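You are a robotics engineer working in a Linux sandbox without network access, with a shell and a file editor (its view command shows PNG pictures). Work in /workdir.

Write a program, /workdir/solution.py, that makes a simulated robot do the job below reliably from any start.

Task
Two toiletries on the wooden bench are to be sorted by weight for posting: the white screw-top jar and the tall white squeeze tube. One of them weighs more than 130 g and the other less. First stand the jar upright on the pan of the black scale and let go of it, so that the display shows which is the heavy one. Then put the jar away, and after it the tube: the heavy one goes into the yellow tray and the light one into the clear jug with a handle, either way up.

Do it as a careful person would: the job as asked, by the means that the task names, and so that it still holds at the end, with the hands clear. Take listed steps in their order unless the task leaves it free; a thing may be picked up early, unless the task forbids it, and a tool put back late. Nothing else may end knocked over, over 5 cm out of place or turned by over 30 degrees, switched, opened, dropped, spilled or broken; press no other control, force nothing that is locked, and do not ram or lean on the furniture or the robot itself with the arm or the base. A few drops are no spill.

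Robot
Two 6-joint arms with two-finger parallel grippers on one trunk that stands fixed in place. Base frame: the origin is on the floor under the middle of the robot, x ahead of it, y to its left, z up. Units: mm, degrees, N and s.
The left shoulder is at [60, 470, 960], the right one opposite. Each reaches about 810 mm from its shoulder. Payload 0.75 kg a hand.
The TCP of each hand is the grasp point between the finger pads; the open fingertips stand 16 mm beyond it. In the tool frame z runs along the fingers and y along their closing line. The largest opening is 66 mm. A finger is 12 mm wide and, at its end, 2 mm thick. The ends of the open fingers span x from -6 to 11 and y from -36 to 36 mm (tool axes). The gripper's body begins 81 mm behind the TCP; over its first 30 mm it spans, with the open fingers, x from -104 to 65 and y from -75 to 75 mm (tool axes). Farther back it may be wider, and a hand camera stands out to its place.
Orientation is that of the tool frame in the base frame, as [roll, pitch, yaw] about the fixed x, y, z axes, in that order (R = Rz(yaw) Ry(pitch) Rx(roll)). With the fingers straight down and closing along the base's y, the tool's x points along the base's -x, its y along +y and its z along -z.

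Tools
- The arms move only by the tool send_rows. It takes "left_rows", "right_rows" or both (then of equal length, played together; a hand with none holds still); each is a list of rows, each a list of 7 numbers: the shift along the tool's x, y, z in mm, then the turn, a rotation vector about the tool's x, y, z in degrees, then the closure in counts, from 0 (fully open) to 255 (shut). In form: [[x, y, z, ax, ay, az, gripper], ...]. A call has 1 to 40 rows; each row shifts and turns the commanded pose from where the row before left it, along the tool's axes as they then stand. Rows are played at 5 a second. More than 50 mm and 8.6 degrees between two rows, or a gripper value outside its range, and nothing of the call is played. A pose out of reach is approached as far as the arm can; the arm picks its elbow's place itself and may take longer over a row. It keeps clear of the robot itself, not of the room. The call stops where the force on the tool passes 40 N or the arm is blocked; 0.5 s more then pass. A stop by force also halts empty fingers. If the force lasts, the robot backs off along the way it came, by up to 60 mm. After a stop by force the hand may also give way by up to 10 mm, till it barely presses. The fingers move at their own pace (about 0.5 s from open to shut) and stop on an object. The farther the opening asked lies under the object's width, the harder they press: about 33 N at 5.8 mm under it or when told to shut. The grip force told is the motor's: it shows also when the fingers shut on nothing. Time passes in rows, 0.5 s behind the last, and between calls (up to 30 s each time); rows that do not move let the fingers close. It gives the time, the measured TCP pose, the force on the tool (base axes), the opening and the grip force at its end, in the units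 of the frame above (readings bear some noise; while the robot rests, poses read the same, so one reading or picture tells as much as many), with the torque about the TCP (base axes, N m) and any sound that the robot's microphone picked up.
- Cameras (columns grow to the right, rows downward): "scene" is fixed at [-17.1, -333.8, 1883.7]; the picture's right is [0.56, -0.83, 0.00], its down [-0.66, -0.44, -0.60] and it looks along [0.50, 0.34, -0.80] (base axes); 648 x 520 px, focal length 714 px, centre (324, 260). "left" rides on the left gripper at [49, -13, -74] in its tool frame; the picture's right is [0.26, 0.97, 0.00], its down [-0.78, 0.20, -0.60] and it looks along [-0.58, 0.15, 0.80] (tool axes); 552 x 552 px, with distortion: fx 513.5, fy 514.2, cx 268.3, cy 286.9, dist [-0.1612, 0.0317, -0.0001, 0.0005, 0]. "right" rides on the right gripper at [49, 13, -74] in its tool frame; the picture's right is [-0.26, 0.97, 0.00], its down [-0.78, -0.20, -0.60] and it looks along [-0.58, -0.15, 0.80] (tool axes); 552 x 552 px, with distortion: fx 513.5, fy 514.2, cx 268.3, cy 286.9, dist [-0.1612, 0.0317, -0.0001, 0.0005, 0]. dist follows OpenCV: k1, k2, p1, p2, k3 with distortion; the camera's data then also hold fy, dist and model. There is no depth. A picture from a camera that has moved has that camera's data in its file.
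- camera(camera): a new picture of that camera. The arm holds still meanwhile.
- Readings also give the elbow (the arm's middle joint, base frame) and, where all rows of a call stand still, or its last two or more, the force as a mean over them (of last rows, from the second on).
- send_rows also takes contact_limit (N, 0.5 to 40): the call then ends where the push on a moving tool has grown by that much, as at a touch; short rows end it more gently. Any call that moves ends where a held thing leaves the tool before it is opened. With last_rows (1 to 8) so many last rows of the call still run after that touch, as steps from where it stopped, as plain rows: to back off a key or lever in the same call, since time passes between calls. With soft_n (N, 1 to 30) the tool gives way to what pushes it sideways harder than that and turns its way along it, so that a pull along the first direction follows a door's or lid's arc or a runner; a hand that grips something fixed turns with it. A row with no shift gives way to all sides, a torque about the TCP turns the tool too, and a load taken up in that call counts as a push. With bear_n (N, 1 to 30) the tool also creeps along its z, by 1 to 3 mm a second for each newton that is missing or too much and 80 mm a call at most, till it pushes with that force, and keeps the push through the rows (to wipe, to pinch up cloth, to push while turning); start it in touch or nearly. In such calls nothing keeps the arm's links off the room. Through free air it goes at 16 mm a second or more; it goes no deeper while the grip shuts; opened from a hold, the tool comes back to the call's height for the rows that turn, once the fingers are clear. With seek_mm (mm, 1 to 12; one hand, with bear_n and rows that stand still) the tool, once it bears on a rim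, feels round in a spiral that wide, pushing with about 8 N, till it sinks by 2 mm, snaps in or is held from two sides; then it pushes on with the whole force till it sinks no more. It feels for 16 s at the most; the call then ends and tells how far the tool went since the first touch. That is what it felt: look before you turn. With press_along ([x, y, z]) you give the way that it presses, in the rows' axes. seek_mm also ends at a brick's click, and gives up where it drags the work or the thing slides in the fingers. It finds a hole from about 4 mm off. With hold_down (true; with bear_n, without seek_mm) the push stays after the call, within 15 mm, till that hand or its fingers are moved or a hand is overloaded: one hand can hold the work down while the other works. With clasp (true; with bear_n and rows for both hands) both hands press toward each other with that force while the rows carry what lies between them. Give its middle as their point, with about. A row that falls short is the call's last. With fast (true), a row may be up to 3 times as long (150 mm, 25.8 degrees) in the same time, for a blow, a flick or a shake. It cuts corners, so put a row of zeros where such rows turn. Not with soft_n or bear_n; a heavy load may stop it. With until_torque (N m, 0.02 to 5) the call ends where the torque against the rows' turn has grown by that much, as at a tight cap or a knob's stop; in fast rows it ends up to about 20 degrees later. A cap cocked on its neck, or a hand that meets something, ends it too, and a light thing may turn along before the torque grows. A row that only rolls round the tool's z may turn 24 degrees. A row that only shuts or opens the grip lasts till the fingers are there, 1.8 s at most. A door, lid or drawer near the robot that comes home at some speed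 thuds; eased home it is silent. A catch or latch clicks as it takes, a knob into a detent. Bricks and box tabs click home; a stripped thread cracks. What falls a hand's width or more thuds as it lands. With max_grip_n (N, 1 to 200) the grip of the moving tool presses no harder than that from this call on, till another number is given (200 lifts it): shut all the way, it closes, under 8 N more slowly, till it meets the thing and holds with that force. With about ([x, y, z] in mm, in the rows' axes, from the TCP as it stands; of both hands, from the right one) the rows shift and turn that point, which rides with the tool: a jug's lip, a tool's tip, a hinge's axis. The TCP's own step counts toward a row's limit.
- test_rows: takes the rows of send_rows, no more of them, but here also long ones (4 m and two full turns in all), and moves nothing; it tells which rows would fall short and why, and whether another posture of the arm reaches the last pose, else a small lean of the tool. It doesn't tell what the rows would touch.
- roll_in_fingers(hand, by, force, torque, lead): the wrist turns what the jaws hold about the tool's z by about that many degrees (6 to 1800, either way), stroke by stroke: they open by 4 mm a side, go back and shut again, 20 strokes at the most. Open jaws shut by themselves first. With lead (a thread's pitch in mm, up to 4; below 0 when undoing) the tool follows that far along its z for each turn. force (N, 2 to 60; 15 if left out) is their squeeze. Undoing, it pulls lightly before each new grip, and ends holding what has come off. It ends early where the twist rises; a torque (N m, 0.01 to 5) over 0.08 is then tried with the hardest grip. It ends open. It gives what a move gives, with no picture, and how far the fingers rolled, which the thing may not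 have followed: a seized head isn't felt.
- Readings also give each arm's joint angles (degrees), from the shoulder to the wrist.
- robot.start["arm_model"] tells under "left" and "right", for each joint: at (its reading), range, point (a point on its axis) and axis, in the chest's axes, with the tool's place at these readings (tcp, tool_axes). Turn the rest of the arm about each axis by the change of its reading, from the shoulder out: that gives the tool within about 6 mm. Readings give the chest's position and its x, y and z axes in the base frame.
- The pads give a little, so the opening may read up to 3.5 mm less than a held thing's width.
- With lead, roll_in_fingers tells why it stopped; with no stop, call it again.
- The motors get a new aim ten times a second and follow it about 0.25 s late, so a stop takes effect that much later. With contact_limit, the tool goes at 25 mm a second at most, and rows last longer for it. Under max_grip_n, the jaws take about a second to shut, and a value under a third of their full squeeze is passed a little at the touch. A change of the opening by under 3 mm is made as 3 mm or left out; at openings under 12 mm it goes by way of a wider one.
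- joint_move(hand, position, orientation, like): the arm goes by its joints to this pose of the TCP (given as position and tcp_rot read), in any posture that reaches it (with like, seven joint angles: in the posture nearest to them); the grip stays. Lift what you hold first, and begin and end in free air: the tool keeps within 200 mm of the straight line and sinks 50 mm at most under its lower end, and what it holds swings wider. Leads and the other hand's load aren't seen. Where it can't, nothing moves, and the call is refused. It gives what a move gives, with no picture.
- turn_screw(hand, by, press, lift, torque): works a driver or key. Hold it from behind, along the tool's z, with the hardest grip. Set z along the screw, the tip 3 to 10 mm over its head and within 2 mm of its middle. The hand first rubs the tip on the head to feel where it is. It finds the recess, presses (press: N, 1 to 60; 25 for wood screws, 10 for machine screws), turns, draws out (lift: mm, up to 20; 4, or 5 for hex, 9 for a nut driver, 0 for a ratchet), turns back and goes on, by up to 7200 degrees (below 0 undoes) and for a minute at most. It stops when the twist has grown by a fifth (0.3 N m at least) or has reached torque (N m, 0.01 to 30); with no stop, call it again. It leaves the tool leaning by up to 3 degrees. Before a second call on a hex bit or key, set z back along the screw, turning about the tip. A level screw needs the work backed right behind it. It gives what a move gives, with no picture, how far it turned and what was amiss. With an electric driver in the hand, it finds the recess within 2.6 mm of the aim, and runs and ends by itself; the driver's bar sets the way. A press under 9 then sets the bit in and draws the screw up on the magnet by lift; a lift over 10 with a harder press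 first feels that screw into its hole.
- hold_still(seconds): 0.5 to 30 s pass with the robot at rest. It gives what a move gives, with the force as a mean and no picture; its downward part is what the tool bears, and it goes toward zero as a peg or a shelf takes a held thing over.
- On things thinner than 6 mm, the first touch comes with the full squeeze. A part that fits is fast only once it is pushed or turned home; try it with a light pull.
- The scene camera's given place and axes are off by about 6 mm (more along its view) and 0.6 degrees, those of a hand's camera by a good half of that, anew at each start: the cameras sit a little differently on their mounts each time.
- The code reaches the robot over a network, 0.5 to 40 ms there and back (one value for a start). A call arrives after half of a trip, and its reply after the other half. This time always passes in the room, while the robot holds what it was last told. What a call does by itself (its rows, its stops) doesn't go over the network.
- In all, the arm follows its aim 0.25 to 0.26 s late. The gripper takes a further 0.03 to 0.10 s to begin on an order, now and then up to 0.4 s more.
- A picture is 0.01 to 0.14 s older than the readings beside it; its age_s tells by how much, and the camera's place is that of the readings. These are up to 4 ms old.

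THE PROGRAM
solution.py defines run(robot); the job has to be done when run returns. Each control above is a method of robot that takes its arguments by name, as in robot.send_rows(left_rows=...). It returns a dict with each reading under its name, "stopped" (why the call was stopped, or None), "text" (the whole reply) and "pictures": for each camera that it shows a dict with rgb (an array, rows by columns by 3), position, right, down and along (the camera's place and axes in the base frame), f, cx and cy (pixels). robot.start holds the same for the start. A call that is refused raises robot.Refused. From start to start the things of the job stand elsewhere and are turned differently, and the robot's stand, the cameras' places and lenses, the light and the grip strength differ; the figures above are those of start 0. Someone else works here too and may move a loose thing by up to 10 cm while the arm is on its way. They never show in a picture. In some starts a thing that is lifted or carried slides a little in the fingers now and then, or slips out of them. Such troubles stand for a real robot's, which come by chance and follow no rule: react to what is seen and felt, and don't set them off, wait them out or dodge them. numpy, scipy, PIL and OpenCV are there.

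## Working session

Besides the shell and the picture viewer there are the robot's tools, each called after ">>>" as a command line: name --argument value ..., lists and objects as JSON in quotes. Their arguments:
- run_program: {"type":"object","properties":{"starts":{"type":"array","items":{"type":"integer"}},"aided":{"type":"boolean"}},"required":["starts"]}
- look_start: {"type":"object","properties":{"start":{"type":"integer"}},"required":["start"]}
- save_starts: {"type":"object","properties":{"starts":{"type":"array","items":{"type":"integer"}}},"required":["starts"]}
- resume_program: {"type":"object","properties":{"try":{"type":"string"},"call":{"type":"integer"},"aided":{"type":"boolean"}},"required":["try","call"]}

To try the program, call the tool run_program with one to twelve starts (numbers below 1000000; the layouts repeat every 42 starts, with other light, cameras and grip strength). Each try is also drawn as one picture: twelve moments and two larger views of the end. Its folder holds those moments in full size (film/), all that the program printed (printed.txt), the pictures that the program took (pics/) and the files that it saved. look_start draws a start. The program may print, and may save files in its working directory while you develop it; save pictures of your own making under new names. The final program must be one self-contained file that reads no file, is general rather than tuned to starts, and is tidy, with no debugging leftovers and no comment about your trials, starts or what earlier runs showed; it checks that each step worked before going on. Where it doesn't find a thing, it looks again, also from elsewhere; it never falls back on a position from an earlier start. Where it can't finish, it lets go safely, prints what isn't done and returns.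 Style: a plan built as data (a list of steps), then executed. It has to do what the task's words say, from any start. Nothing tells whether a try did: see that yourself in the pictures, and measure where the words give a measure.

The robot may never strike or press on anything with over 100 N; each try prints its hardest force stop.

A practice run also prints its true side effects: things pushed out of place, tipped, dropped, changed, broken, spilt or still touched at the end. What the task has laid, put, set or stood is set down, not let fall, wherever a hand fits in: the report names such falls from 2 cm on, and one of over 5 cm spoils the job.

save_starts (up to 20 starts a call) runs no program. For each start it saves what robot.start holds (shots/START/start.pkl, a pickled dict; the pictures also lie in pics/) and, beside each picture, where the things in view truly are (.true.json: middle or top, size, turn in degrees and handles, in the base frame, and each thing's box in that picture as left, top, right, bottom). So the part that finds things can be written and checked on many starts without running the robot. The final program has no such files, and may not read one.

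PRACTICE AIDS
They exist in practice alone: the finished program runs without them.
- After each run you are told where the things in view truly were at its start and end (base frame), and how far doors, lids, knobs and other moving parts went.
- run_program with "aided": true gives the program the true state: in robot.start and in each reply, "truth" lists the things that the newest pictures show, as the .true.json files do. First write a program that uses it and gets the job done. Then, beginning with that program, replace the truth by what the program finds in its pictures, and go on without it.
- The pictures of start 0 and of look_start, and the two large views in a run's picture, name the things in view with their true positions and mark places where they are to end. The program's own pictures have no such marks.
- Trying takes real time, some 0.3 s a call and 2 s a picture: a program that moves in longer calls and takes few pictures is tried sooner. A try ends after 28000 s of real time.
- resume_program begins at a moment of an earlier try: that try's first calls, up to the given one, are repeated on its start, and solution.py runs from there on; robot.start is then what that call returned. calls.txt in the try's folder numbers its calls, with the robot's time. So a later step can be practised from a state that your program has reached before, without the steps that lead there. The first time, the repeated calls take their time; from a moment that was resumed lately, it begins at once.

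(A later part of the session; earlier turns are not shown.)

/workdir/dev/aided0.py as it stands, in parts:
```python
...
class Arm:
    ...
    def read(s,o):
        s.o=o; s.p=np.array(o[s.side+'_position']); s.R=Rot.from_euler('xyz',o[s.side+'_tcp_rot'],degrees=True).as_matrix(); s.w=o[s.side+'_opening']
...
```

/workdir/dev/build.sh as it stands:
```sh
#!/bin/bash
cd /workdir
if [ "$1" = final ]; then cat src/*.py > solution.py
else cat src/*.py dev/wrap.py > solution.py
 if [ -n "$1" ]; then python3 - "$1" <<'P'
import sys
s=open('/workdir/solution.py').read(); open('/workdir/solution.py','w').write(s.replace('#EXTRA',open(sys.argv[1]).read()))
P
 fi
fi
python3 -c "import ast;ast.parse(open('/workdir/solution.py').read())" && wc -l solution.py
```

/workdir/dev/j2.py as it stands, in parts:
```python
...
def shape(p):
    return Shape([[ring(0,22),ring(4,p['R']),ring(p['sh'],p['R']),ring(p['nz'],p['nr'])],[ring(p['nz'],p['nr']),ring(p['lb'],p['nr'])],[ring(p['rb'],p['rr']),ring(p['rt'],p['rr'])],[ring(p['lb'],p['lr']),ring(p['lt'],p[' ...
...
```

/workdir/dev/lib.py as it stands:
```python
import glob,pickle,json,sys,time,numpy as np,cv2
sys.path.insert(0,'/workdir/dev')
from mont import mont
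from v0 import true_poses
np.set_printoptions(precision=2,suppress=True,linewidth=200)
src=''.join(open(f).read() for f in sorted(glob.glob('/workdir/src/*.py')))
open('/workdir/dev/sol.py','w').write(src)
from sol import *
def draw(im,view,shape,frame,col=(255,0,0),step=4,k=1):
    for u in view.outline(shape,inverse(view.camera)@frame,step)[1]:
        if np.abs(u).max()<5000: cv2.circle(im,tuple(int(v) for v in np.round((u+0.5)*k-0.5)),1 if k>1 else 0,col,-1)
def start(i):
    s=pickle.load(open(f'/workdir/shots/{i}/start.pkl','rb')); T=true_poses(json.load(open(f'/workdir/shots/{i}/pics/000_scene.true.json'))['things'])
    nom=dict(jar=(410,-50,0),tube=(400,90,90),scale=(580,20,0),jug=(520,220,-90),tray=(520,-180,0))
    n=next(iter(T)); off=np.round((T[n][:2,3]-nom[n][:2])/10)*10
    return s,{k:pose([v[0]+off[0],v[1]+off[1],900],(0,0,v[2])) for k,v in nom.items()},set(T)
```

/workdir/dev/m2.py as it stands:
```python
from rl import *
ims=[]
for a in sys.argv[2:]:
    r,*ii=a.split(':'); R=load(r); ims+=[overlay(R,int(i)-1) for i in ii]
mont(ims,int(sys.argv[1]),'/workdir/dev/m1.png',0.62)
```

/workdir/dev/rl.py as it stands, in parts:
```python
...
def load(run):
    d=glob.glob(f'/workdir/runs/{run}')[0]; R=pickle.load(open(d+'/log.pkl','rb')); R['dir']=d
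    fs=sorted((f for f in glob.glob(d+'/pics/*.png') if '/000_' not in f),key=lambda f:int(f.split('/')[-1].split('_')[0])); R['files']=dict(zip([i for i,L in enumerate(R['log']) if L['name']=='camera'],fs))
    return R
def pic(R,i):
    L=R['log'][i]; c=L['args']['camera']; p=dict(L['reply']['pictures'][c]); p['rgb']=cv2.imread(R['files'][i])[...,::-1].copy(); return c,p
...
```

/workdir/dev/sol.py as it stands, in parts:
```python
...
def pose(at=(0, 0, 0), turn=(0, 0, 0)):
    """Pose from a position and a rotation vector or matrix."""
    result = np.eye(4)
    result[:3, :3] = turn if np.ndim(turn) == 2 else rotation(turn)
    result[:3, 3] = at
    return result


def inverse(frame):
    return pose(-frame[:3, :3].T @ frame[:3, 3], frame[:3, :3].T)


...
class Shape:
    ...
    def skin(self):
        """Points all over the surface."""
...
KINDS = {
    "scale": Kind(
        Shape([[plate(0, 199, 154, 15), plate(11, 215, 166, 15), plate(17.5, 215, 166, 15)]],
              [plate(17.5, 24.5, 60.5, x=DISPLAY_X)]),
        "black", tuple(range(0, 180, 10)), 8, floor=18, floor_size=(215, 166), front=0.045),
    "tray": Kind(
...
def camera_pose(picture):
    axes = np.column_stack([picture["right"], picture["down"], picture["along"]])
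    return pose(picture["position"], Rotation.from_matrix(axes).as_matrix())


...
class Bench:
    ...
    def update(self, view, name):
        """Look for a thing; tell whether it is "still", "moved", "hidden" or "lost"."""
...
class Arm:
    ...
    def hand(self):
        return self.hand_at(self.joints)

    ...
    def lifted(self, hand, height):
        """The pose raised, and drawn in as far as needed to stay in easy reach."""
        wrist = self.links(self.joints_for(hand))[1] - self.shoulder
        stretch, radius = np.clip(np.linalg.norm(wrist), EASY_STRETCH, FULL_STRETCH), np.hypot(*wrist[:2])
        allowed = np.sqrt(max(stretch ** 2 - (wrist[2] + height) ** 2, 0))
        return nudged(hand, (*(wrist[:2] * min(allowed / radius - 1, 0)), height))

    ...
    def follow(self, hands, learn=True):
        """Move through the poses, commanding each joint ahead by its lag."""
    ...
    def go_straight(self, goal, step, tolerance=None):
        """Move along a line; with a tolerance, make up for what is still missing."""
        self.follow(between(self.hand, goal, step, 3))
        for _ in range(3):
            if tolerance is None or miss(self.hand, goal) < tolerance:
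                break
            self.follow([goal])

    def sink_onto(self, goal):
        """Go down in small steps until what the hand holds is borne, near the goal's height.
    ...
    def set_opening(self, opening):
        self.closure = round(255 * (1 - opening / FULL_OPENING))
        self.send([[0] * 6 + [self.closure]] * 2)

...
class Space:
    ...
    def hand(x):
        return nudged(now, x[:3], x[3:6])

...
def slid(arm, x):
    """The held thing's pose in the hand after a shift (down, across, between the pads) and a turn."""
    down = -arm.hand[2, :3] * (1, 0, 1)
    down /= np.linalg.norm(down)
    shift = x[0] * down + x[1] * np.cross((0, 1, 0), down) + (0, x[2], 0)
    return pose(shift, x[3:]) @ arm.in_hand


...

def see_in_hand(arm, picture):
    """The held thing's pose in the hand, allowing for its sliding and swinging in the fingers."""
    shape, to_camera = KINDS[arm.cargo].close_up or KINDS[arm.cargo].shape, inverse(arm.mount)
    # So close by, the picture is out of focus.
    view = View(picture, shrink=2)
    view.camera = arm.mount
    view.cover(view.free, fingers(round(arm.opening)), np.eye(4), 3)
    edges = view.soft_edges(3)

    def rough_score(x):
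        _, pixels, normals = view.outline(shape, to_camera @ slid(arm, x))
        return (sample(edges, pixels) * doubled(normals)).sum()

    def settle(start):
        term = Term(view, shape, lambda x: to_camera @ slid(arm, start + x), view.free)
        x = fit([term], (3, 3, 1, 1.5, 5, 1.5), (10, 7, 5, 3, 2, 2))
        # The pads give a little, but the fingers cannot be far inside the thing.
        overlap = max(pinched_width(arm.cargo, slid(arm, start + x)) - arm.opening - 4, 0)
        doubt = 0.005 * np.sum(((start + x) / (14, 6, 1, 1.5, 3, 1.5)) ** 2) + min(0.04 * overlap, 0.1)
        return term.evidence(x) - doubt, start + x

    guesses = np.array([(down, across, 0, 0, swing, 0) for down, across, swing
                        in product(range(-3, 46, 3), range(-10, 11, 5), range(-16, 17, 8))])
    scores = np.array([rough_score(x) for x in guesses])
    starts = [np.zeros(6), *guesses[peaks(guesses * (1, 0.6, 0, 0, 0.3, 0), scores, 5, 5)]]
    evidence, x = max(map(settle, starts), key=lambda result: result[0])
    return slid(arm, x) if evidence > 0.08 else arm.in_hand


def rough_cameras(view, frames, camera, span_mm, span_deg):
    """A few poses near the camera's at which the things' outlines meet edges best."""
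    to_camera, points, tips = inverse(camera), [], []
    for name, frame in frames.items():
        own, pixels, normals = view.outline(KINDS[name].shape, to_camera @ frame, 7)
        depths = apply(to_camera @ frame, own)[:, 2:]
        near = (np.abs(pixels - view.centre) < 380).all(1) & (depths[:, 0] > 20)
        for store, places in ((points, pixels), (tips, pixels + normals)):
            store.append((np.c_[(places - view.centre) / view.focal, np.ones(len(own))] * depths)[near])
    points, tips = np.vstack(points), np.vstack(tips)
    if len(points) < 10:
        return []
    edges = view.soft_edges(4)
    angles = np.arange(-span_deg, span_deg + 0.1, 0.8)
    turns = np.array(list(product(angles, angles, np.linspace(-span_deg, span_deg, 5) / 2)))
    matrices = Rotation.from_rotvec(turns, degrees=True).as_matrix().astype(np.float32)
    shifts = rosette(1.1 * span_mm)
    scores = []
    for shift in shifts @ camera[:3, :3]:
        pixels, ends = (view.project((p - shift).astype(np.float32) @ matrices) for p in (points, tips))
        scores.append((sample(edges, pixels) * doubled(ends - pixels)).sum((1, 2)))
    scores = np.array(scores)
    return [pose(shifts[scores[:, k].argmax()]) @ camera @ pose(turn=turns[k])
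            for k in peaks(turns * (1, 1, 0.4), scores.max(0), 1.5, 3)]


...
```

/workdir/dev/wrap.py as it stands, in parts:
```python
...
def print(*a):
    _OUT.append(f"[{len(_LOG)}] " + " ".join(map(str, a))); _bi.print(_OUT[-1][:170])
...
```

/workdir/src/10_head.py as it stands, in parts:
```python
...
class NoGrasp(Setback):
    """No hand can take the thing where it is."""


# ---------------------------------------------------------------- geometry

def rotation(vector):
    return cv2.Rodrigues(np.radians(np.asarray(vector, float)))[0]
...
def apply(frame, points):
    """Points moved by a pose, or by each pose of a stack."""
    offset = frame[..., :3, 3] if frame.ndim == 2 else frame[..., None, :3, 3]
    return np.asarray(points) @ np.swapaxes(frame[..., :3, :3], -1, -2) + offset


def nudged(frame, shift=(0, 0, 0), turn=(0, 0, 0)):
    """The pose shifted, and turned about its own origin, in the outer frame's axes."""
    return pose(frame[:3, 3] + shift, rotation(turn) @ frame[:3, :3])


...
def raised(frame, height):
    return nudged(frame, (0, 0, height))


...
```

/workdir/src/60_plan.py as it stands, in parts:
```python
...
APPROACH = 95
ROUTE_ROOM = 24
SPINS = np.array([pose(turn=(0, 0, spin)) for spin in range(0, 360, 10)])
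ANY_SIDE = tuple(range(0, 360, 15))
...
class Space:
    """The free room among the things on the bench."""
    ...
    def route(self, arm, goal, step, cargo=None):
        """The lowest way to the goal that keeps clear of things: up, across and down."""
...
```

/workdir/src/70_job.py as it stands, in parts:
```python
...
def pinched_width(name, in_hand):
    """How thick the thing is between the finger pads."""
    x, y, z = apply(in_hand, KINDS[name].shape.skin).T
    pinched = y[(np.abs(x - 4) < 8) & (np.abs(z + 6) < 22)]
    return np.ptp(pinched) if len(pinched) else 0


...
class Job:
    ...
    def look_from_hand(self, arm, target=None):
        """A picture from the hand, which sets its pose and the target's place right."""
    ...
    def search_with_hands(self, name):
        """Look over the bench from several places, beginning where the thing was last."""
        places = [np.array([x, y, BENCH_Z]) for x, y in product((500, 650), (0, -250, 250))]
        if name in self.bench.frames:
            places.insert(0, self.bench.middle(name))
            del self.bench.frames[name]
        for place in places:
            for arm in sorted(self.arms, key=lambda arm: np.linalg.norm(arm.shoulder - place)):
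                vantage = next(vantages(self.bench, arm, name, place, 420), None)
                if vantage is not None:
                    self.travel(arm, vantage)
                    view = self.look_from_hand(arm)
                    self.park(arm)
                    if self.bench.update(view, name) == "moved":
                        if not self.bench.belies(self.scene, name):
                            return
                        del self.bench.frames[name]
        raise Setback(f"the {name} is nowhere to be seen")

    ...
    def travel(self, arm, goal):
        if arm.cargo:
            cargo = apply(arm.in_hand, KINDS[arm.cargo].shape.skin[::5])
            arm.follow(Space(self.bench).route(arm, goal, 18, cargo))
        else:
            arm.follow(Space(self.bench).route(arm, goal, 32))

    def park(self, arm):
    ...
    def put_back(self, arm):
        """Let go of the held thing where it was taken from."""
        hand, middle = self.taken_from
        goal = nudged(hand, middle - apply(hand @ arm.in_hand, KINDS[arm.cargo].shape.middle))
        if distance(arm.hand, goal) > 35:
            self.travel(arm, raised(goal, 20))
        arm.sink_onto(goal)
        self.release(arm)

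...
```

View /workdir/dev/m1.png

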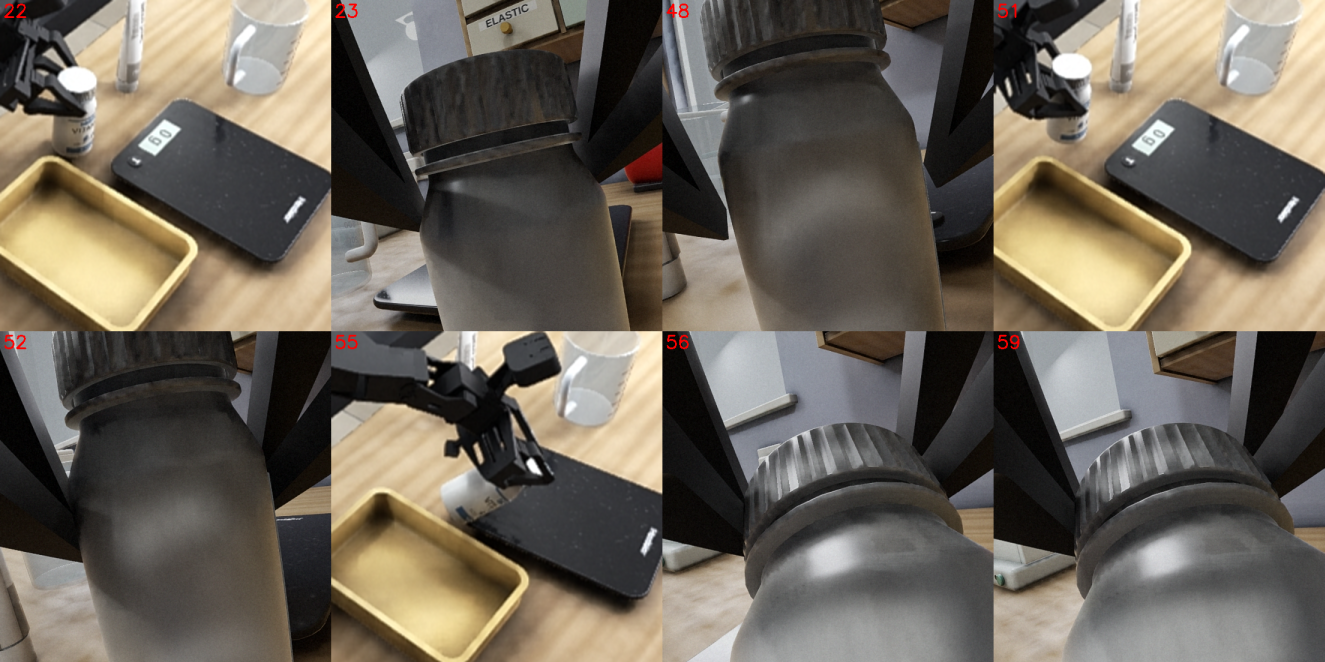

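```bash
cd /workdir/dev && cat c1.py | head -40; ls -d ../runs/*/log.pkl | sed 's/.*runs\///;s/_start.*//' | uniq -c | tr '\n' ' '; cat > s1.py <<'E'
import pickle,glob,numpy as np,sys
for f in sorted(glob.glob('/workdir/runs/*/log.pkl')):
    run=f.split('/')[-2]
    if int(run[:3])<int(sys.argv[1]): continue
    R=pickle.load(open(f,'rb')); L=R['log']; seq=None; out=[]
    for i,l in enumerate(L):
        st=(L[i+1]['state'] if i+1<len(L) else R['end'])
        if not st: continue
        held=[(s,a) for s,a in st['arms'].items() if a['cargo']]
        if held:
            s,a=held[0]; m=a['in_hand']@[0,0,52 if a['cargo']=='jar' else 100,1]
            if seq is None: seq=dict(n=a['cargo'],m=m,w=a['opening'],ev=[],i=i,t=l['reply']['time_s'],R=a['in_hand'][:3,2]); 
            d=np.linalg.norm(m-seq['m']); ang=np.degrees(np.arccos(min(1,seq['R']@a['in_hand'][:3,2])))
            ph='lift' if 'grip_and_lift' in l['where'] else 'sink' if 'sink_onto' in l['where'] else 'carry' if 'travel' in l['where'] else 'rel' if 'release' in l['where'] else 'down'
            if l['name']=='send_rows' and l['reply']['stopped'] and 'left the tool' in l['reply']['stopped']: seq['ev'].append(f"OUT@{ph}+{l['reply']['time_s']-seq['t']:.0f}s")
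            elif d>9 and 'put_back' not in l['where']: seq['ev'].append(f"{d:.0f}mm/{ang:.0f}d@{ph} w{seq['w']:.0f}>{a['opening']:.0f}")
            if l['name']=='camera' and l['args']['camera']!='scene': seq['m']=m; seq['w']=a['opening']; seq['R']=a['in_hand'][:3,2]
        elif seq:
            out.append(seq['n'][0]+(str(seq['ev']) if seq['ev'] else '')); seq=None
    if any('[' in o for o in out): print(run,' '.join(out).replace("'",""))
E
python3 s1.py 9
```

```text
from rl import *
NM={'vitamin jar':'jar','hand cream tube':'tube','measuring jug':'jug','pocket finds tray inside':'tray','dosing scale pan':'scale'}
def truths(R):
    """true frames at each call (last known)"""
    cur={}; out=[]
    for x in [dict(reply=R['start'])]+R['log']:
        for t in x['reply'].get('truth',[]):
            n=NM.get(t['name'])
            if not n: continue
            c=np.array(t.get('centre',t.get('top')),float); yaw=t['yaw']
            if n=='jar': f=pose(c-(0,0,51))
            if n=='tube': f=pose(c-(0,0,90),(0,0,yaw))
            if n=='jug': f=pose((c[0],c[1],900),(0,0,yaw-180))@pose((-21.6,0,0))
            if n=='tray': f=pose((c[0],c[1],900),(0,0,yaw+180))
            if n=='scale': f=pose((c[0],c[1],900),(0,0,yaw+90))@pose((-18,0,0))
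            cur[n]=(f,t.get('tilt',0),c)
        out.append(dict(cur))
    return out[1:]
def true_cam(R,T,i,names=None):
    c,v,st=view(R,i); A=st['arms'][c]
    fr={n:f for n,(f,tl,_) in T[i].items() if n!=A['cargo'] and tl<2}
    if A['cargo']: v.cover(v.free,KINDS[A['cargo']].shape,v.camera@inverse(A['mount'])@A['in_hand'],8)
    off=np.mean([fr[n][:3,3]-st['frames'][n][:3,3] for n in ('scale','tray')],0)
    cam=pose(off)@v.camera; B=Bench(); B.frames=fr
    for _ in range(2):
        v.camera=cam
        terms=[Term(v,KINDS[n].shape,lambda x,n=n,cam=cam:inverse(nudged(cam,x[:3],x[3:]))@fr[n],B.unhidden(v,n,fr[n])) for n in fr if names is None or n in names]
        x=fit(terms,[10]*3+[2]*3,HAND_REACHES); cam=nudged(cam,x[:3],x[3:])
    v.camera=cam
    return v,fr,A,[round(t.evidence(x),2) for t in terms],B
if __name__=='__main__':
    ims=[]
    for run,idx in (('008_start1',(84,87,90,95)),):
        R=load(run); T=truths(R)
        for i in idx:
            v,fr,A,ev,B=true_cam(R,T,i-1,('scale','tray','jar','jug')); print(i,list(fr),ev,(v.camera@inverse(A['mount']))[:3,3].round(1),A['hand'][:3,3].round(1))
            im=v.rgb.astype(np.uint8).copy()
            for n,f in fr.items(): draw(im,v,KINDS[n].shape,f,step=1.5)
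            ims.append(im[::-1,::-1].copy())
    mont(ims,2,'/workdir/dev/m1.png',1.1)
      1 004       6 005       1 006       1 007       4 008       8 009       8 010       2 011       6 012       5 013       4 014       3 015       3 016      12 017       4 018      12 019       6 020       6 021      12 022       1 023       8 024       1 025      12 026       2 027       3 028       2 029 009_start13 j[10mm/3d@down w42>42] j t
009_start14 j j t[26mm/0d@down w14>8, 12mm/0d@down w8>4]
009_start8 j[35mm/1d@down w49>42] j t
009_start9 j j t[37mm/19d@down w14>5]
010_start14 j j[19mm/1d@down w48>48] t
010_start17 j j t[11mm/0d@down w14>12]
010_start3 j[31mm/3d@lift w48>43] j j j t
010_start9 j j t[11mm/0d@down w14>12]
012_start23 j[28mm/0d@lift w49>41] j
013_start20 t t[20mm/2d@down w29>29]
013_start25 t t[17mm/11d@lift w29>29] t[9mm/0d@down w29>29]
015_start22 j t j[OUT@lift+2s]
015_start26 j t t t t t t t t t t t t t[21mm/0d@lift w18>13] t t t t t t t t t t t t t t t
017_start36 j j[17mm/2d@lift w48>48] j t[14mm/0d@down w12>10]
017_start37 j j t[12mm/0d@down w14>12]
018_start28 j j[36mm/7d@down w43>43] j t
018_start30 j[21mm/0d@lift w48>48] j j j t
019_start39 j[34mm/6d@lift w48>44] j j t[10mm/0d@down w13>12]
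019_start40 j j t[16mm/0d@down w14>12]
019_start45 j j t[14mm/0d@down w14>11]
019_start46 j j t[10mm/0d@down w13>12]
019_start48 j[36mm/3d@lift w48>43] j j t
019_start49 j[23mm/1d@lift w48>46] j j t[32mm/0d@lift w14>7] t[12mm/0d@down w14>12]
020_start50 j j t t[OUT@carry+4s]
020_start53 j j t t[10mm/10d@down w28>28]
020_start55 j j t[32mm/0d@lift w14>6] t
021_start51 j j[27mm/5d@down w48>43] t
022_start101 j j t[OUT@carry+4s] t[10mm/0d@down w14>13]
022_start104 j j t[24mm/0d@lift w14>9] t[10mm/0d@down w13>12]
022_start105 j[35mm/7d@lift w48>42] j j t[34mm/0d@lift w14>6] t[32mm/0d@lift w14>6] t[32mm/0d@lift w14>6] t
022_start108 j[27mm/1d@lift w48>43] j j t[34mm/0d@lift w15>8] t[22mm/0d@lift w14>9] t[28mm/0d@lift w14>8] t
022_start109 j[OUT@carry+5s]
022_start110 j j t[36mm/0d@lift w14>6] t
024_start20 j j[25mm/3d@lift w48>44] j
024_start22 j[29mm/1d@lift w48>39] j j j
025_start26 j j[OUT@carry+8s] j j
026_start117 j j t[14mm/0d@down w14>12]
026_start119 j j[OUT@lift+3s] j t
026_start120 j j[42mm/9d@lift w48>41] j t[30mm/0d@lift w13>6] t
026_start121 j j t[18mm/0d@lift w12>9] t
028_start17 j j j t[26mm/0d@lift w14>9] t[24mm/0d@lift w14>9] t
028_start3 j j j[OUT@lift+2s] j t
```

```bash
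cd /workdir && dev/build.sh
```

```text
1933 solution.py
```

>>> run_program --starts '[136]'

```text
start 136: the program ran to its end; ended at 159 s after 122 calls; force stops 0; side effects: none; picture: runs/032_start136/film.png
truly, at the start (base frame, mm): vitamin jar middle [410.0, -50.0, 951.0], turned 90.0 degrees; dosing scale pan top [598.0, 20.0, 918.0], turned -90.0 degrees; pocket finds tray inside top [520.0, -180.0, 904.0], turned -180.0 degrees; hand cream tube middle [400.0, 90.0, 990.0], turned 90.0 degrees; measuring jug middle [520.0, 198.0, 963.0], turned 90.0 degrees; door key middle [340.0, 460.0, 901.0], turned 130.0 degrees; coin middle [340.0, 520.0, 901.0], turned 90.0 degrees; coat button middle [340.0, 590.0, 902.0], turned 90.0 degrees; sorting bench right drawer middle [499.0, 437.0, 781.0], slid to 0.0 (shut 0.0, open 336.0); ultraviolet steriliser start button middle [662.0, 390.0, 918.0], slid to -0.0 (shut 0.0, open 3.0); pocket finds tray middle [520.0, -180.0, 920.0], turned -180.0 degrees; toothbrush middle [564.0, 732.0, 906.0], turned -158.0 degrees
truly, at the end (base frame, mm): vitamin jar middle [522.0, -182.0, 955.0], turned 79.0 degrees; dosing scale pan top [598.0, 20.0, 918.0], turned -90.0 degrees; pocket finds tray inside top [520.0, -180.0, 904.0], turned 180.0 degrees; hand cream tube middle [523.0, 224.0, 994.0], turned 152.0 degrees; measuring jug middle [520.0, 198.0, 963.0], turned 90.0 degrees; coat button middle [340.0, 590.0, 902.0], turned 90.0 degrees; coin middle [340.0, 520.0, 901.0], turned 90.0 degrees; clothes peg middle [328.0, 899.0, 905.0], turned 101.0 degrees; clothes peg jaw middle [338.0, 899.0, 905.0], turned to -0.0 degrees (shut 0.0, open 20.0); door key middle [340.0,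 460.0, 901.0], turned 130.0 degrees; clothes peg jaw middle [338.0, 999.0, 905.0], turned to -0.0 degrees (shut 0.0, open 20.0)
truly, parts that move: sorting bench right drawer slides from 0 (shut) to 336 (open) mm: 0 at the start, 0 to 0 on the way, 0 at the end; ultraviolet steriliser start button slides from 0 (shut) to 3 (open) mm: -0 at the start, -0 to -0 on the way, -0 at the end; clothes peg jaw turns from 0 (shut) to 20 (open) degrees: -0 at the start, -0 to -0 on the way, -0 at the end; clothes peg jaw turns from 0 (shut) to 20 (open) degrees: -0 at the start, -0 to -0 on the way, -0 at the end; dosing scale tare button slides from 0 (shut) to 2 (open) mm: -0 at the start, -0 to -0 on the way, -0 at the end; sorting bench far right drawer slides from 0 (shut) to 336 (open) mm: 0 at the start, 0 to 0 on the way, 0 at the end; clothes peg jaw turns from 0 (shut) to 20 (open) degrees: -0 at the start, -0 to -0 on the way, -0 at the end; travel soap case lid turns from 0 (shut) to 120 (open) degrees: -0 at the start, -0 to -0 on the way, -0 at the end
[42] The scale shows 161 g for the jar.
[122] Done: the jar is in the tray, the tube is in the jug
```

```bash
cd /workdir/dev && head -30 rl.py; cat sol.py | head; cat > s2.py <<'E'
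from rl import *
import json,cv2,sol,glob,re,inspect
src=open('/workdir/src/70_job.py').read()
fn=src[src.index('def see_in_hand'):src.index('def rough_cameras')].replace('return slid(arm, x) if evidence > 0.08 else arm.in_hand','return slid(arm,x),evidence,x')
exec(fn,sol.__dict__); see=sol.see_in_hand
class A: pass
def mk(st,hand=None):
    a=A(); a.__dict__.update(st); 
    if hand is not None: a.hand=hand
    return a
if sys.argv[1]=='bad':
    R=load('032_start136'); st=next(l['state']['arms']['right'] for l in R['log'] if l['state'] and l['state']['arms']['right']['cargo'])
    corr=st['hand']@inverse(st['reading']); ih=None
    for k,w in ((52,48),(56,42),(59,42),(63,42)):
        f=f'/workdir/runs/031_start136/pics/{k:03d}_right'; p=json.load(open(f+'.json')); p['rgb']=cv2.imread(f+'.png')[...,::-1].copy()
        a=mk(st,corr@camera_pose(p)@inverse(st['given'])); a.opening=w
        if ih is None: ih=pose(st['in_hand'][:3,3]*0,(inverse(a.hand))[:3,:3]); ih=inverse(a.hand)@pose(a.hand[:3,3]-(0,0,60))
        a.in_hand=ih; new,ev,x=see(a,p); print(k,round(ev,2),x.round(0))
        if ev>0.08: ih=new
else:
    for f in sorted(glob.glob('/workdir/runs/02[2-9]*/log.pkl'))[int(sys.argv[1])::2]:
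        run=f.split('/')[-2]; R=load(run); out=[]
        for i,l in enumerate(R['log']):
            if l['name']=='camera' and l['args']['camera']!='scene':
                st=l['state']['arms'][l['args']['camera']]
                if st['cargo']=='jar' or (st['cargo'] and st['opening']>24):
                    new,ev,x=see(mk(st),pic(R,i)[1]); out.append(f"{ev:.2f}"+(f"({st['cargo'][0]}{i+1} w{st['opening']:.0f} {x[0]:.0f}/{x[4]:.0f})" if ev<0.15 or x[0]>15 else ''))
        print(run[:3],run[9:],' '.join(out),flush=True)
E
python3 s2.py bad; (python3 s2.py 0 > /tmp/a0 & python3 s2.py 1 > /tmp/a1; wait); sort /tmp/a0 /tmp/a1
```

```text
from lib import *
import sol
def load(run):
    d=glob.glob(f'/workdir/runs/{run}')[0]; R=pickle.load(open(d+'/log.pkl','rb')); R['dir']=d
    fs=sorted((f for f in glob.glob(d+'/pics/*.png') if '/000_' not in f),key=lambda f:int(f.split('/')[-1].split('_')[0])); R['files']=dict(zip([i for i,L in enumerate(R['log']) if L['name']=='camera'],fs))
    return R
def pic(R,i):
    L=R['log'][i]; c=L['args']['camera']; p=dict(L['reply']['pictures'][c]); p['rgb']=cv2.imread(R['files'][i])[...,::-1].copy(); return c,p
def after(R,i): return R['log'][i+1]['state'] if i+1<len(R['log']) else R['end']
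def view(R,i):
    c,p=pic(R,i); v=View(p); st=after(R,i)
    if c!='scene':
        a=st['arms'][c]; v.camera=a['hand']@a['mount']
        v.cover(v.free,fingers(round(a['opening'])),v.camera@inverse(a['mount']),8)
    return c,v,st
def overlay(R,i):
    c,v,st=view(R,i); im=v.rgb.astype(np.uint8).copy()
    for n,f in st['frames'].items(): draw(im,v,KINDS[n].shape,f,(255,0,0),step=2 if c!='scene' else 4)
    for s,a in st['arms'].items():
        if c in('scene',s):
            draw(im,v,fingers(round(a['opening']),False),a['hand'],(0,255,0),step=1.5 if c!='scene' else 3)
            if a['cargo']: draw(im,v,KINDS[a['cargo']].shape,a['hand']@a['in_hand'],(0,0,255),step=1.5 if c!='scene' else 4)
    if c!='scene': im=im[::-1,::-1].copy()
    cv2.putText(im,f"{i+1} {'/'.join(R['log'][i]['where'][1:-2][-2:])}",(5,22),0,0.7,(255,255,0),2); return im
def brief(R,a=0,b=999):
    last={}
    for i,L in enumerate(R['log']):
        o=L['reply']; st=after(R,i); ch=''
        for x in o.get('truth',[]):
            if x['name'] in('vitamin jar','hand cream tube','measuring jug','pocket finds tray inside','dosing scale pan'):
"""Weigh the jar on the scale, then sort the jar and the tube into the tray and the jug.

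Things are found by fitting their outlines to edges in the pictures. The scene camera
sets the frame in which they are kept; each hand camera tells how far its hand truly
is from its readings. Poses are 4 x 4 matrices, lengths mm and angles degrees.
"""
from dataclasses import dataclass, field
from functools import cached_property, lru_cache
from itertools import islice, product
from typing import Callable
52 0.31 [ 3.  4.  0. -0. -0.  1.]
56 -0.08 [25.  5.  0.  0.  9. -0.]
59 -0.1 [31. -5. -0.  1. 16. -1.]
63 -0.12 [18.  5.  0. -0. -6. -0.]
022 100 0.30 0.34 0.32 0.33 0.33
022 101 0.32 0.32 0.27 0.38 0.39
022 102 0.30 0.35 0.36 0.29 0.29
022 103 0.40 0.31 0.26 0.23 0.30
022 104 0.43 0.35 0.27 0.42 0.41
022 105 0.20(j18 w42 35/7) 0.38 0.36 0.28 0.29 0.25
022 106 0.32 0.33 0.34 0.30 0.31
022 107 0.30 0.31 0.33 0.32 0.29
022 108 0.38(j21 w43 26/-1) 0.33 0.26 0.36 0.32 0.32
022 109 0.31
022 110 0.28 0.35 0.35 0.37 0.36
022 111 0.34 0.39 0.35 0.27 0.29
023 109 0.32 0.31 0.28 0.31 0.31
024 20 0.40 0.45(j41 w44 24/-3) 0.40 0.32
024 21 0.25 0.39 0.33
024 22 0.17(j19 w39 27/1) 0.32 0.37 0.47 0.37 0.27
024 23 0.31 0.31 0.33
024 25 0.29 0.30 0.32
024 26 0.32 0.51 0.47 0.49 0.51 0.51 0.51 0.48 0.53 0.53 0.50 0.49 0.54 0.53
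024 29 0.29 0.51 0.44
024 41 0.26 0.24 0.24
025 26 0.28 0.49 0.40 0.39 0.49 0.43
026 112 0.25 0.25 0.25 0.28 0.41 0.43 0.39 0.39 0.32
026 113 0.28 0.29 0.29 0.27 0.28
026 114 0.47 0.41 0.25 0.31 0.37
026 115 0.31 0.30 0.30 0.33 0.34
026 116 0.36 0.24 0.33 0.40 0.38
026 117 0.40 0.36 0.40 0.30 0.32
026 118 0.36 0.36 0.42 0.30 0.28
026 119 0.24 0.35 0.36 0.28 0.29 0.28
026 120 0.37 0.32 0.32(j61 w41 42/-9) 0.23 0.27 0.32
026 121 0.25 0.25 0.25 0.41 0.42
026 122 0.25 0.20 0.37 0.31 0.33
026 123 0.36 0.45 0.35 0.35 0.35
027 112 0.31 0.29 0.28 0.33 0.34
027 119 0.27 0.29 0.22 0.36 0.37
028 17 0.29 0.30 0.27 0.36 0.29 0.29 0.31
028 29 0.31 0.32 0.30 0.29 0.26 0.26 0.28
028 3 0.32 0.26 0.27 0.27 0.26 0.26 0.24
029 22 0.35 0.27 0.27 0.27 0.40 0.41 0.39 0.34
029 5 0.37 0.33 0.23 0.35 0.40 0.41 0.43 0.41
```

```bash
cd /workdir && python3 - <<'E'
def sub(f,a,b):
    s=open(f).read(); assert s.count(a)==1,(f,a); open(f,'w').write(s.replace(a,b))
sub('src/10_head.py','''    """No hand can take the thing where it is."""
''','''    """No hand can take the thing where it is."""


class Askew(Setback):
    """The held thing has shifted in the fingers, and it cannot be seen how."""
''')
sub('src/60_plan.py','''ROUTE_ROOM = 24
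''','''ROUTE_ROOM, SLIDE_ROOM = 24, 16
''')
sub('src/70_job.py','''    return slid(arm, x) if evidence > 0.08 else arm.in_hand
''','''    if evidence > 0.08:
        return slid(arm, x)
    if abs(pinched_width(arm.cargo, arm.in_hand) - arm.pad_give - arm.opening) > 3:
        raise Askew(f"the {arm.cargo} hangs askew in the fingers")
    return arm.in_hand
''')
sub('src/70_job.py','''            cargo = apply(arm.in_hand, KINDS[arm.cargo].shape.skin[::5])
            arm.follow(Space(self.bench).route(arm, goal, 18, cargo))
''','''            cargo = apply(arm.in_hand, KINDS[arm.cargo].shape.skin[::5])
            # It must not catch on anything if it sinks in the fingers on the way.
            sunk = cargo - SLIDE_ROOM * arm.hand[2, :3]
            arm.follow(Space(self.bench).route(arm, goal, 18, np.vstack([cargo, sunk])))
''')
sub('src/70_job.py','''        self.look_from_hand(arm)
        return is_still
''','''        try:
            self.look_from_hand(arm)
        except Askew:
            self.put_back(arm)
            raise
        return is_still
''')
sub('src/70_job.py','self.travel(arm, raised(goal, 20))','self.travel(arm, arm.lifted(goal, 40))')
E
cat > dev/x7.py <<'E'
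# slide test: the held thing ends up 33 mm lower in the fingers at the start of a carry; the program is not told
_gl = Job.grip_and_lift
_slid = set()
def _sliding(self, arm, name):
    _gl(self, arm, name)
    key = (name, self.holder)
    if key in _slid or key not in _SLIDE: return
    _slid.add(key)
    up, low = arm.hand, self.taken_from[0]
    arm.sink_onto(nudged(low, self.taken_from[1] - apply(low @ arm.in_hand, KINDS[name].shape.middle)))
    arm.set_opening(min(66, arm.opening + 20))
    arm.go_straight(raised(low, 33), 9, tolerance=2)
    arm.set_opening(0)
    print("SLID", name, arm.opening)
Job.grip_and_lift = _sliding
_SLIDE = {("jar", "scale"), ("jar", "tray"), ("tube", "jug")}
E
dev/build.sh /workdir/dev/x7.py
```

```text
1963 solution.py
```

>>> run_program --starts '[136,125,126,129]'

```text
start 136: the program ran to its end; ended at 267 s after 217 calls; force stops 0; side effects: none; picture: runs/033_start136/film.png
truly, at the start (base frame, mm): vitamin jar middle [410.0, -50.0, 951.0], turned 90.0 degrees; dosing scale pan top [598.0, 20.0, 918.0], turned -90.0 degrees; pocket finds tray inside top [520.0, -180.0, 904.0], turned -180.0 degrees; hand cream tube middle [400.0, 90.0, 990.0], turned 90.0 degrees; measuring jug middle [520.0, 198.0, 963.0], turned 90.0 degrees; door key middle [340.0, 460.0, 901.0], turned 130.0 degrees; coin middle [340.0, 520.0, 901.0], turned 90.0 degrees; coat button middle [340.0, 590.0, 902.0], turned 90.0 degrees; sorting bench right drawer middle [499.0, 437.0, 781.0], slid to 0.0 (shut 0.0, open 336.0); ultraviolet steriliser start button middle [662.0, 390.0, 918.0], slid to -0.0 (shut 0.0, open 3.0); pocket finds tray middle [520.0, -180.0, 920.0], turned -180.0 degrees; toothbrush middle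 [564.0, 732.0, 906.0], turned -158.0 degrees
truly, at the end (base frame, mm): vitamin jar middle [523.0, -179.0, 955.0], turned 74.0 degrees; dosing scale pan top [598.0, 20.0, 918.0], turned -90.0 degrees; pocket finds tray inside top [520.0, -180.0, 904.0], turned 180.0 degrees; hand cream tube middle [520.0, 219.0, 994.0], turned 150.0 degrees; measuring jug middle [520.0, 198.0, 963.0], turned 90.0 degrees; coat button middle [340.0, 590.0, 902.0], turned 90.0 degrees; coin middle [340.0, 520.0, 901.0], turned 90.0 degrees; clothes peg middle [328.0, 899.0, 905.0], turned 101.0 degrees; clothes peg jaw middle [338.0, 899.0, 905.0], turned to -0.0 degrees (shut 0.0, open 20.0); door key middle [340.0, 460.0, 901.0], turned 130.0 degrees; clothes peg jaw middle [338.0, 999.0, 905.0], turned to -0.0 degrees (shut 0.0, open 20.0)
truly, parts that move: sorting bench right drawer slides from 0 (shut) to 336 (open) mm: 0 at the start, 0 to 0 on the way, 0 at the end; ultraviolet steriliser start button slides from 0 (shut) to 3 (open) mm: -0 at the start, -0 to -0 on the way, -0 at the end; clothes peg jaw turns from 0 (shut) to 20 (open) degrees: -0 at the start, -0 to -0 on the way, -0 at the end; clothes peg jaw turns from 0 (shut) to 20 (open) degrees: -0 at the start, -0 to -0 on the way, -0 at the end; dosing scale tare button slides from 0 (shut) to 2 (open) mm: -0 at the start, -0 to -0 on the way, -0 at the end; sorting bench far right drawer slides from 0 (shut) to 336 (open) mm: 0 at the start, 0 to 0 on the way, 0 at the end; clothes peg jaw turns from 0 (shut) to 20 (open) degrees: -0 at the start, -0 to -0 on the way, -0 at the end; travel soap case lid turns from 0 (shut) to 120 (open) degrees: -0 at the start, -0 to -0 on the way, -0 at the end
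[34] SLID jar 42.9
[56] The scale shows 161 g for the jar.
[93] SLID jar 42.4
[94] Setback at 'put the jar away': the right arm stopped in row 7 (right hand): the held thing left the tool; the commanded pose is now the measured one
[157] Setback at 'put the tube away': the tube slid in the fingers
[192] SLID tube 6.6
[217] Done: the jar is in the tray, the tube is in the jug

start 125: the program ran to its end; ended at 320 s after 218 calls; force stops 0; side effects: none; picture: runs/033_start125/film.png
truly, at the start (base frame, mm): vitamin jar middle [460.0, 0.0, 951.0], turned 90.0 degrees; dosing scale pan top [648.0, 70.0, 918.0], turned -90.0 degrees; pocket finds tray inside top [570.0, -130.0, 904.0], turned -180.0 degrees; hand cream tube middle [450.0, 140.0, 990.0], turned 90.0 degrees; measuring jug middle [570.0, 248.0, 963.0], turned 90.0 degrees; vitamin jar lid middle [460.0, 0.0, 998.0], turned 90.0 degrees; dosing scale tare button middle [544.0, 15.0, 919.0], slid to -0.0 (shut 0.0, open 2.0); door key middle [390.0, 510.0, 901.0], turned 130.0 degrees
truly, at the end (base frame, mm): vitamin jar middle [592.0, -133.0, 955.0], turned 75.0 degrees; dosing scale pan top [648.0, 70.0, 918.0], turned -90.0 degrees; pocket finds tray inside top [570.0, -130.0, 904.0], turned 180.0 degrees; hand cream tube middle [571.0, 272.0, 994.0], turned 157.0 degrees; measuring jug middle [570.0, 248.0, 963.0], turned 90.0 degrees; coat button middle [390.0, 640.0, 902.0], turned 90.0 degrees; coin middle [390.0, 570.0, 901.0], turned 90.0 degrees; door key middle [390.0, 510.0, 901.0], turned 130.0 degrees; clothes peg middle [378.0, 949.0, 905.0], turned 101.0 degrees
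truly, parts that move: dosing scale tare button slides from 0 (shut) to 2 (open) mm: -0 at the start, -0 to -0 on the way, -0 at the end; sorting bench far right drawer slides from 0 (shut) to 336 (open) mm: 0 at the start, 0 to 0 on the way, 0 at the end; travel soap case lid turns from 0 (shut) to 120 (open) degrees: -0 at the start, -0 to -0 on the way, -0 at the end; mending chest elastic drawer slides from 0 (shut) to 125 (open) mm: 0 at the start, 0 to 0 on the way, 0 at the end; mending chest ribbon drawer slides from 0 (shut) to 125 (open) mm: 0 at the start, 0 to 0 on the way, 0 at the end; hand vacuum power button slides from 0 (shut) to 2 (open) mm: -0 at the start, -0 to -0 on the way, -0 at the end; sorting bench right drawer slides from 0 (shut) to 336 (open) mm: 0 at the start, 0 to 0 on the way, 0 at the end; ultraviolet steriliser lid turns from 0 (shut) to 100 (open) degrees: -0 at the start, -0 to -0 on the way, -0 at the end
[36] SLID jar 0.0
[38] Setback at 'stand the jar on the scale': the jar has slipped out
[83] The scale shows 161 g for the jar.
[117] SLID jar 0.0
[119] Setback at 'put the jar away': the jar has slipped out
[193] SLID tube 5.5
[218] Done: the jar is in the tray, the tube is in the jug

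start 126: the program ran to its end; ended at 190 s after 172 calls; force stops 0; side effects: none; picture: runs/033_start126/film.png
truly, at the start (base frame, mm): vitamin jar middle [410.0, -150.0, 951.0], turned 90.0 degrees; dosing scale pan top [598.0, -80.0, 918.0], turned -90.0 degrees; pocket finds tray inside top [520.0, -280.0, 904.0], turned -180.0 degrees; hand cream tube middle [400.0, -10.0, 990.0], turned 90.0 degrees; measuring jug middle [520.0, 98.0, 963.0], turned 90.0 degrees; coat button middle [340.0, 490.0, 902.0], turned 90.0 degrees; coin middle [340.0, 420.0, 901.0], turned 90.0 degrees; door key middle [340.0, 360.0, 901.0], turned 130.0 degrees; vitamin jar lid middle [410.0, -150.0, 998.0], turned 90.0 degrees; pocket finds tray middle [520.0, -280.0, 920.0], turned -180.0 degrees; toothbrush middle [564.0, 632.0, 906.0], turned -158.0 degrees; clothes peg middle [328.0, 799.0, 905.0], turned 101.0 degrees; clothes peg jaw middle [338.0, 799.0, 905.0], turned to -0.0 degrees (shut 0.0, open 20.0); hot towel cabinet power button middle [637.0, 640.0, 927.0], slid to -0.0 (shut 0.0, open 3.0); sorting bench right drawer middle [499.0, 337.0, 781.0], slid to 0.0 (shut 0.0, open 336.0)
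truly, at the end (base frame, mm): vitamin jar middle [522.0, -281.0, 955.0], turned 73.0 degrees; dosing scale pan top [598.0, -80.0, 918.0], turned -90.0 degrees; hand cream tube middle [522.0, 122.0, 994.0], turned 140.0 degrees; measuring jug middle [520.0, 98.0, 963.0], turned 90.0 degrees; clothes peg middle [328.0, 799.0, 905.0], turned 101.0 degrees; clothes peg jaw middle [338.0, 799.0, 905.0], turned to -0.0 degrees (shut 0.0, open 20.0); clothes peg middle [328.0, 899.0, 905.0], turned 95.0 degrees; clothes peg jaw middle [338.0, 899.0, 905.0], turned to -0.0 degrees (shut 0.0, open 20.0); coat button middle [340.0, 490.0, 902.0], turned 90.0 degrees; lint roller middle [400.0, 920.0, 926.0], turned 100.0 degrees; coin middle [340.0, 420.0, 901.0], turned 90.0 degrees; clothes peg jaw middle [338.0, 999.0, 905.0], turned to -0.0 degrees (shut 0.0, open 20.0)
truly, parts that move: clothes peg jaw turns from 0 (shut) to 20 (open) degrees: -0 at the start, -0 to -0 on the way, -0 at the end; hot towel cabinet power button slides from 0 (shut) to 3 (open) mm: -0 at the start, -0 to -0 on the way, -0 at the end; sorting bench right drawer slides from 0 (shut) to 336 (open) mm: 0 at the start, 0 to 0 on the way, 0 at the end; clothes peg jaw turns from 0 (shut) to 20 (open) degrees: -0 at the start, -0 to -0 on the way, -0 at the end; clothes peg jaw turns from 0 (shut) to 20 (open) degrees: -0 at the start, -0 to -0 on the way, -0 at the end; clothes peg jaw turns from 0 (shut) to 20 (open) degrees: -0 at the start, -0 to -0 on the way, -0 at the end; dosing scale tare button slides from 0 (shut) to 2 (open) mm: -0 at the start, -0 to -0 on the way, -0 at the end; sorting bench far right drawer slides from 0 (shut) to 336 (open) mm: 0 at the start, 0 to 0 on the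 way, 0 at the end
[35] SLID jar 42.5
[54] The scale shows 161 g for the jar.
[90] SLID jar 42.5
[143] SLID tube 5.5
[172] Done: the jar is in the tray, the tube is in the jug

start 129: the program ran to its end; ended at 277 s after 210 calls; force stops 0; side effects: none; picture: runs/033_start129/film.png
truly, at the start (base frame, mm): vitamin jar middle [460.0, -50.0, 951.0], turned 90.0 degrees; dosing scale pan top [648.0, 20.0, 918.0], turned -90.0 degrees; pocket finds tray inside top [570.0, -180.0, 904.0], turned -180.0 degrees; hand cream tube middle [450.0, 90.0, 990.0], turned 90.0 degrees; measuring jug middle [570.0, 198.0, 963.0], turned 90.0 degrees; door key middle [390.0, 460.0, 901.0], turned 130.0 degrees; coin middle [390.0, 520.0, 901.0], turned 90.0 degrees; coat button middle [390.0, 590.0, 902.0], turned 90.0 degrees
truly, at the end (base frame, mm): vitamin jar middle [573.0, -181.0, 955.0], turned 139.0 degrees; dosing scale pan top [648.0, 20.0, 918.0], turned -90.0 degrees; pocket finds tray inside top [570.0, -180.0, 904.0], turned 180.0 degrees; hand cream tube middle [569.0, 223.0, 994.0], turned 149.0 degrees; measuring jug middle [570.0, 198.0, 963.0], turned 90.0 degrees
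truly, parts that move: dosing scale tare button slides from 0 (shut) to 2 (open) mm: -0 at the start, -0 to -0 on the way, -0 at the end; sorting bench far right drawer slides from 0 (shut) to 336 (open) mm: 0 at the start, 0 to 0 on the way, 0 at the end; travel soap case lid turns from 0 (shut) to 120 (open) degrees: -0 at the start, -0 to -0 on the way, -0 at the end; hand vacuum power button slides from 0 (shut) to 2 (open) mm: -0 at the start, -0 to -0 on the way, -0 at the end; mending chest ribbon drawer slides from 0 (shut) to 125 (open) mm: 0 at the start, 0 to 0 on the way, 0 at the end; mending chest elastic drawer slides from 0 (shut) to 125 (open) mm: 0 at the start, 0 to 0 on the way, 0 at the end; mending chest thimbles drawer slides from 0 (shut) to 125 (open) mm: 0 at the start, 0 to 0 on the way, 0 at the end; ultraviolet steriliser start button slides from 0 (shut) to 3 (open) mm: -0 at the start, -0 to -0 on the way, -0 at the end
[34] SLID jar 42.1
[56] The scale shows 161 g for the jar.
[90] SLID jar 0.0
[93] Setback at 'put the jar away': the jar has slipped out
[110] Setback at 'put the jar away': the jar is not in front of the hand
[180] SLID tube 5.4
[210] Done: the jar is in the tray, the tube is in the jug
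```

```bash
cd /workdir/dev && python3 rl.py 033_start136 b 90 100; cat > s3.py <<'E'
from rl import *
for d in sorted(glob.glob('/workdir/runs/'+sys.argv[1])):
    R=load(d.split('/')[-1]); out=[]
    for i,l in enumerate(R['log']):
        if l['name']=='send_rows' and 'travel' in l['where']:
            s=[k for k in l['args'] if k.endswith('_rows')][0][:-5]; a=l['state']['arms'][s]
            if not a['cargo']: continue
            c=np.eye(4); zs=[]
            for r in l['args'][s+'_rows']: c=c@pose(r[:3],r[3:6]); zs.append((a['hand']@c@a['in_hand'])[:3,3])
            zs=np.array(zs); out.append(f"{a['cargo'][0]}:{(a['hand']@a['in_hand'])[2,3]-900:.0f}>{zs[:,2].max()-900:.0f}>{zs[-1,2]-900:.0f}")
    print(d.split('/')[-1],' '.join(out))
E
python3 s3.py '032*'; python3 s3.py '033*'; python3 m2.py 4 033_start136:85:100 033_start129:98:101:102:106:107:110
```

```text
90 r pick/_sliding/go_straight/follow 1 t118 [ 572    4 1019] F21 w65.8 
91 r pick/_sliding/go_straight/follow 1 t119 [ 572    6 1016] F15 w65.8 
92 r pick/_sliding/go_straight/follow 1 t120 [ 572    6 1016] F6 w65.8 
93 r put/pick/_sliding/set_opening 2 t121 [ 572    6 1016] F8 w42.4 
94 r put/set_down/travel/follow 23 t123 [ 553  -13 1065] F22 w0.0 stopped in row 7 (right hand): the held thing left the tool; the commanded pose is now the measured one
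95 r release/set_opening 2 t125 [ 553  -12 1065] F15 w25.9 
96 r release/withdraw/go_straight/follow 8 t127 [ 498  -61 1136] F13 w25.9 
97 r release/withdraw/set_opening 2 t129 [ 498  -61 1135] F3 w65.9 
98 r survey/park/travel/follow 26 t135 [ 162 -690 1141] F14 w65.9 
99 scene  
100 r choose_hand/inspect/travel/follow 24 t140 [ 398 -111 1096] F16 w65.9 
032_start136 j:34>40>21 j:43>65>55 t:34>178>153
033_start125 j:34>142>33 j:27>117>1 j:52>132>29 j:52>133>32 t:32>217>148
033_start126 j:34>79>39 j:55>92>50 t:38>170>122
033_start129 j:36>142>58 j:50>102>34 j:45>103>29 t:35>147>133
033_start136 j:32>80>50 j:53>123>53 j:57>81>30 t:36>201>139Traceback (most recent call last):
  File "/workdir/dev/m2.py", line 4, in <module>
    r,*ii=a.split(':'); R=load(r); ims+=[overlay(R,int(i)-1) for i in ii]
                                         ~~~~~~~^^^^^^^^^^^^
  File "/workdir/dev/rl.py", line 17, in overlay
    c,v,st=view(R,i); im=v.rgb.astype(np.uint8).copy()
           ~~~~^^^^^
  File "/workdir/dev/rl.py", line 11, in view
    c,p=pic(R,i); v=View(p); st=after(R,i)
        ~~~^^^^^
  File "/workdir/dev/rl.py", line 8, in pic
    L=R['log'][i]; c=L['args']['camera']; p=dict(L['reply']['pictures'][c]); p['rgb']=cv2.imread(R['files'][i])[...,::-1].copy(); return c,p
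                     ~~~~~~~~~^^^^^^^^^^
KeyError: 'camera'
```

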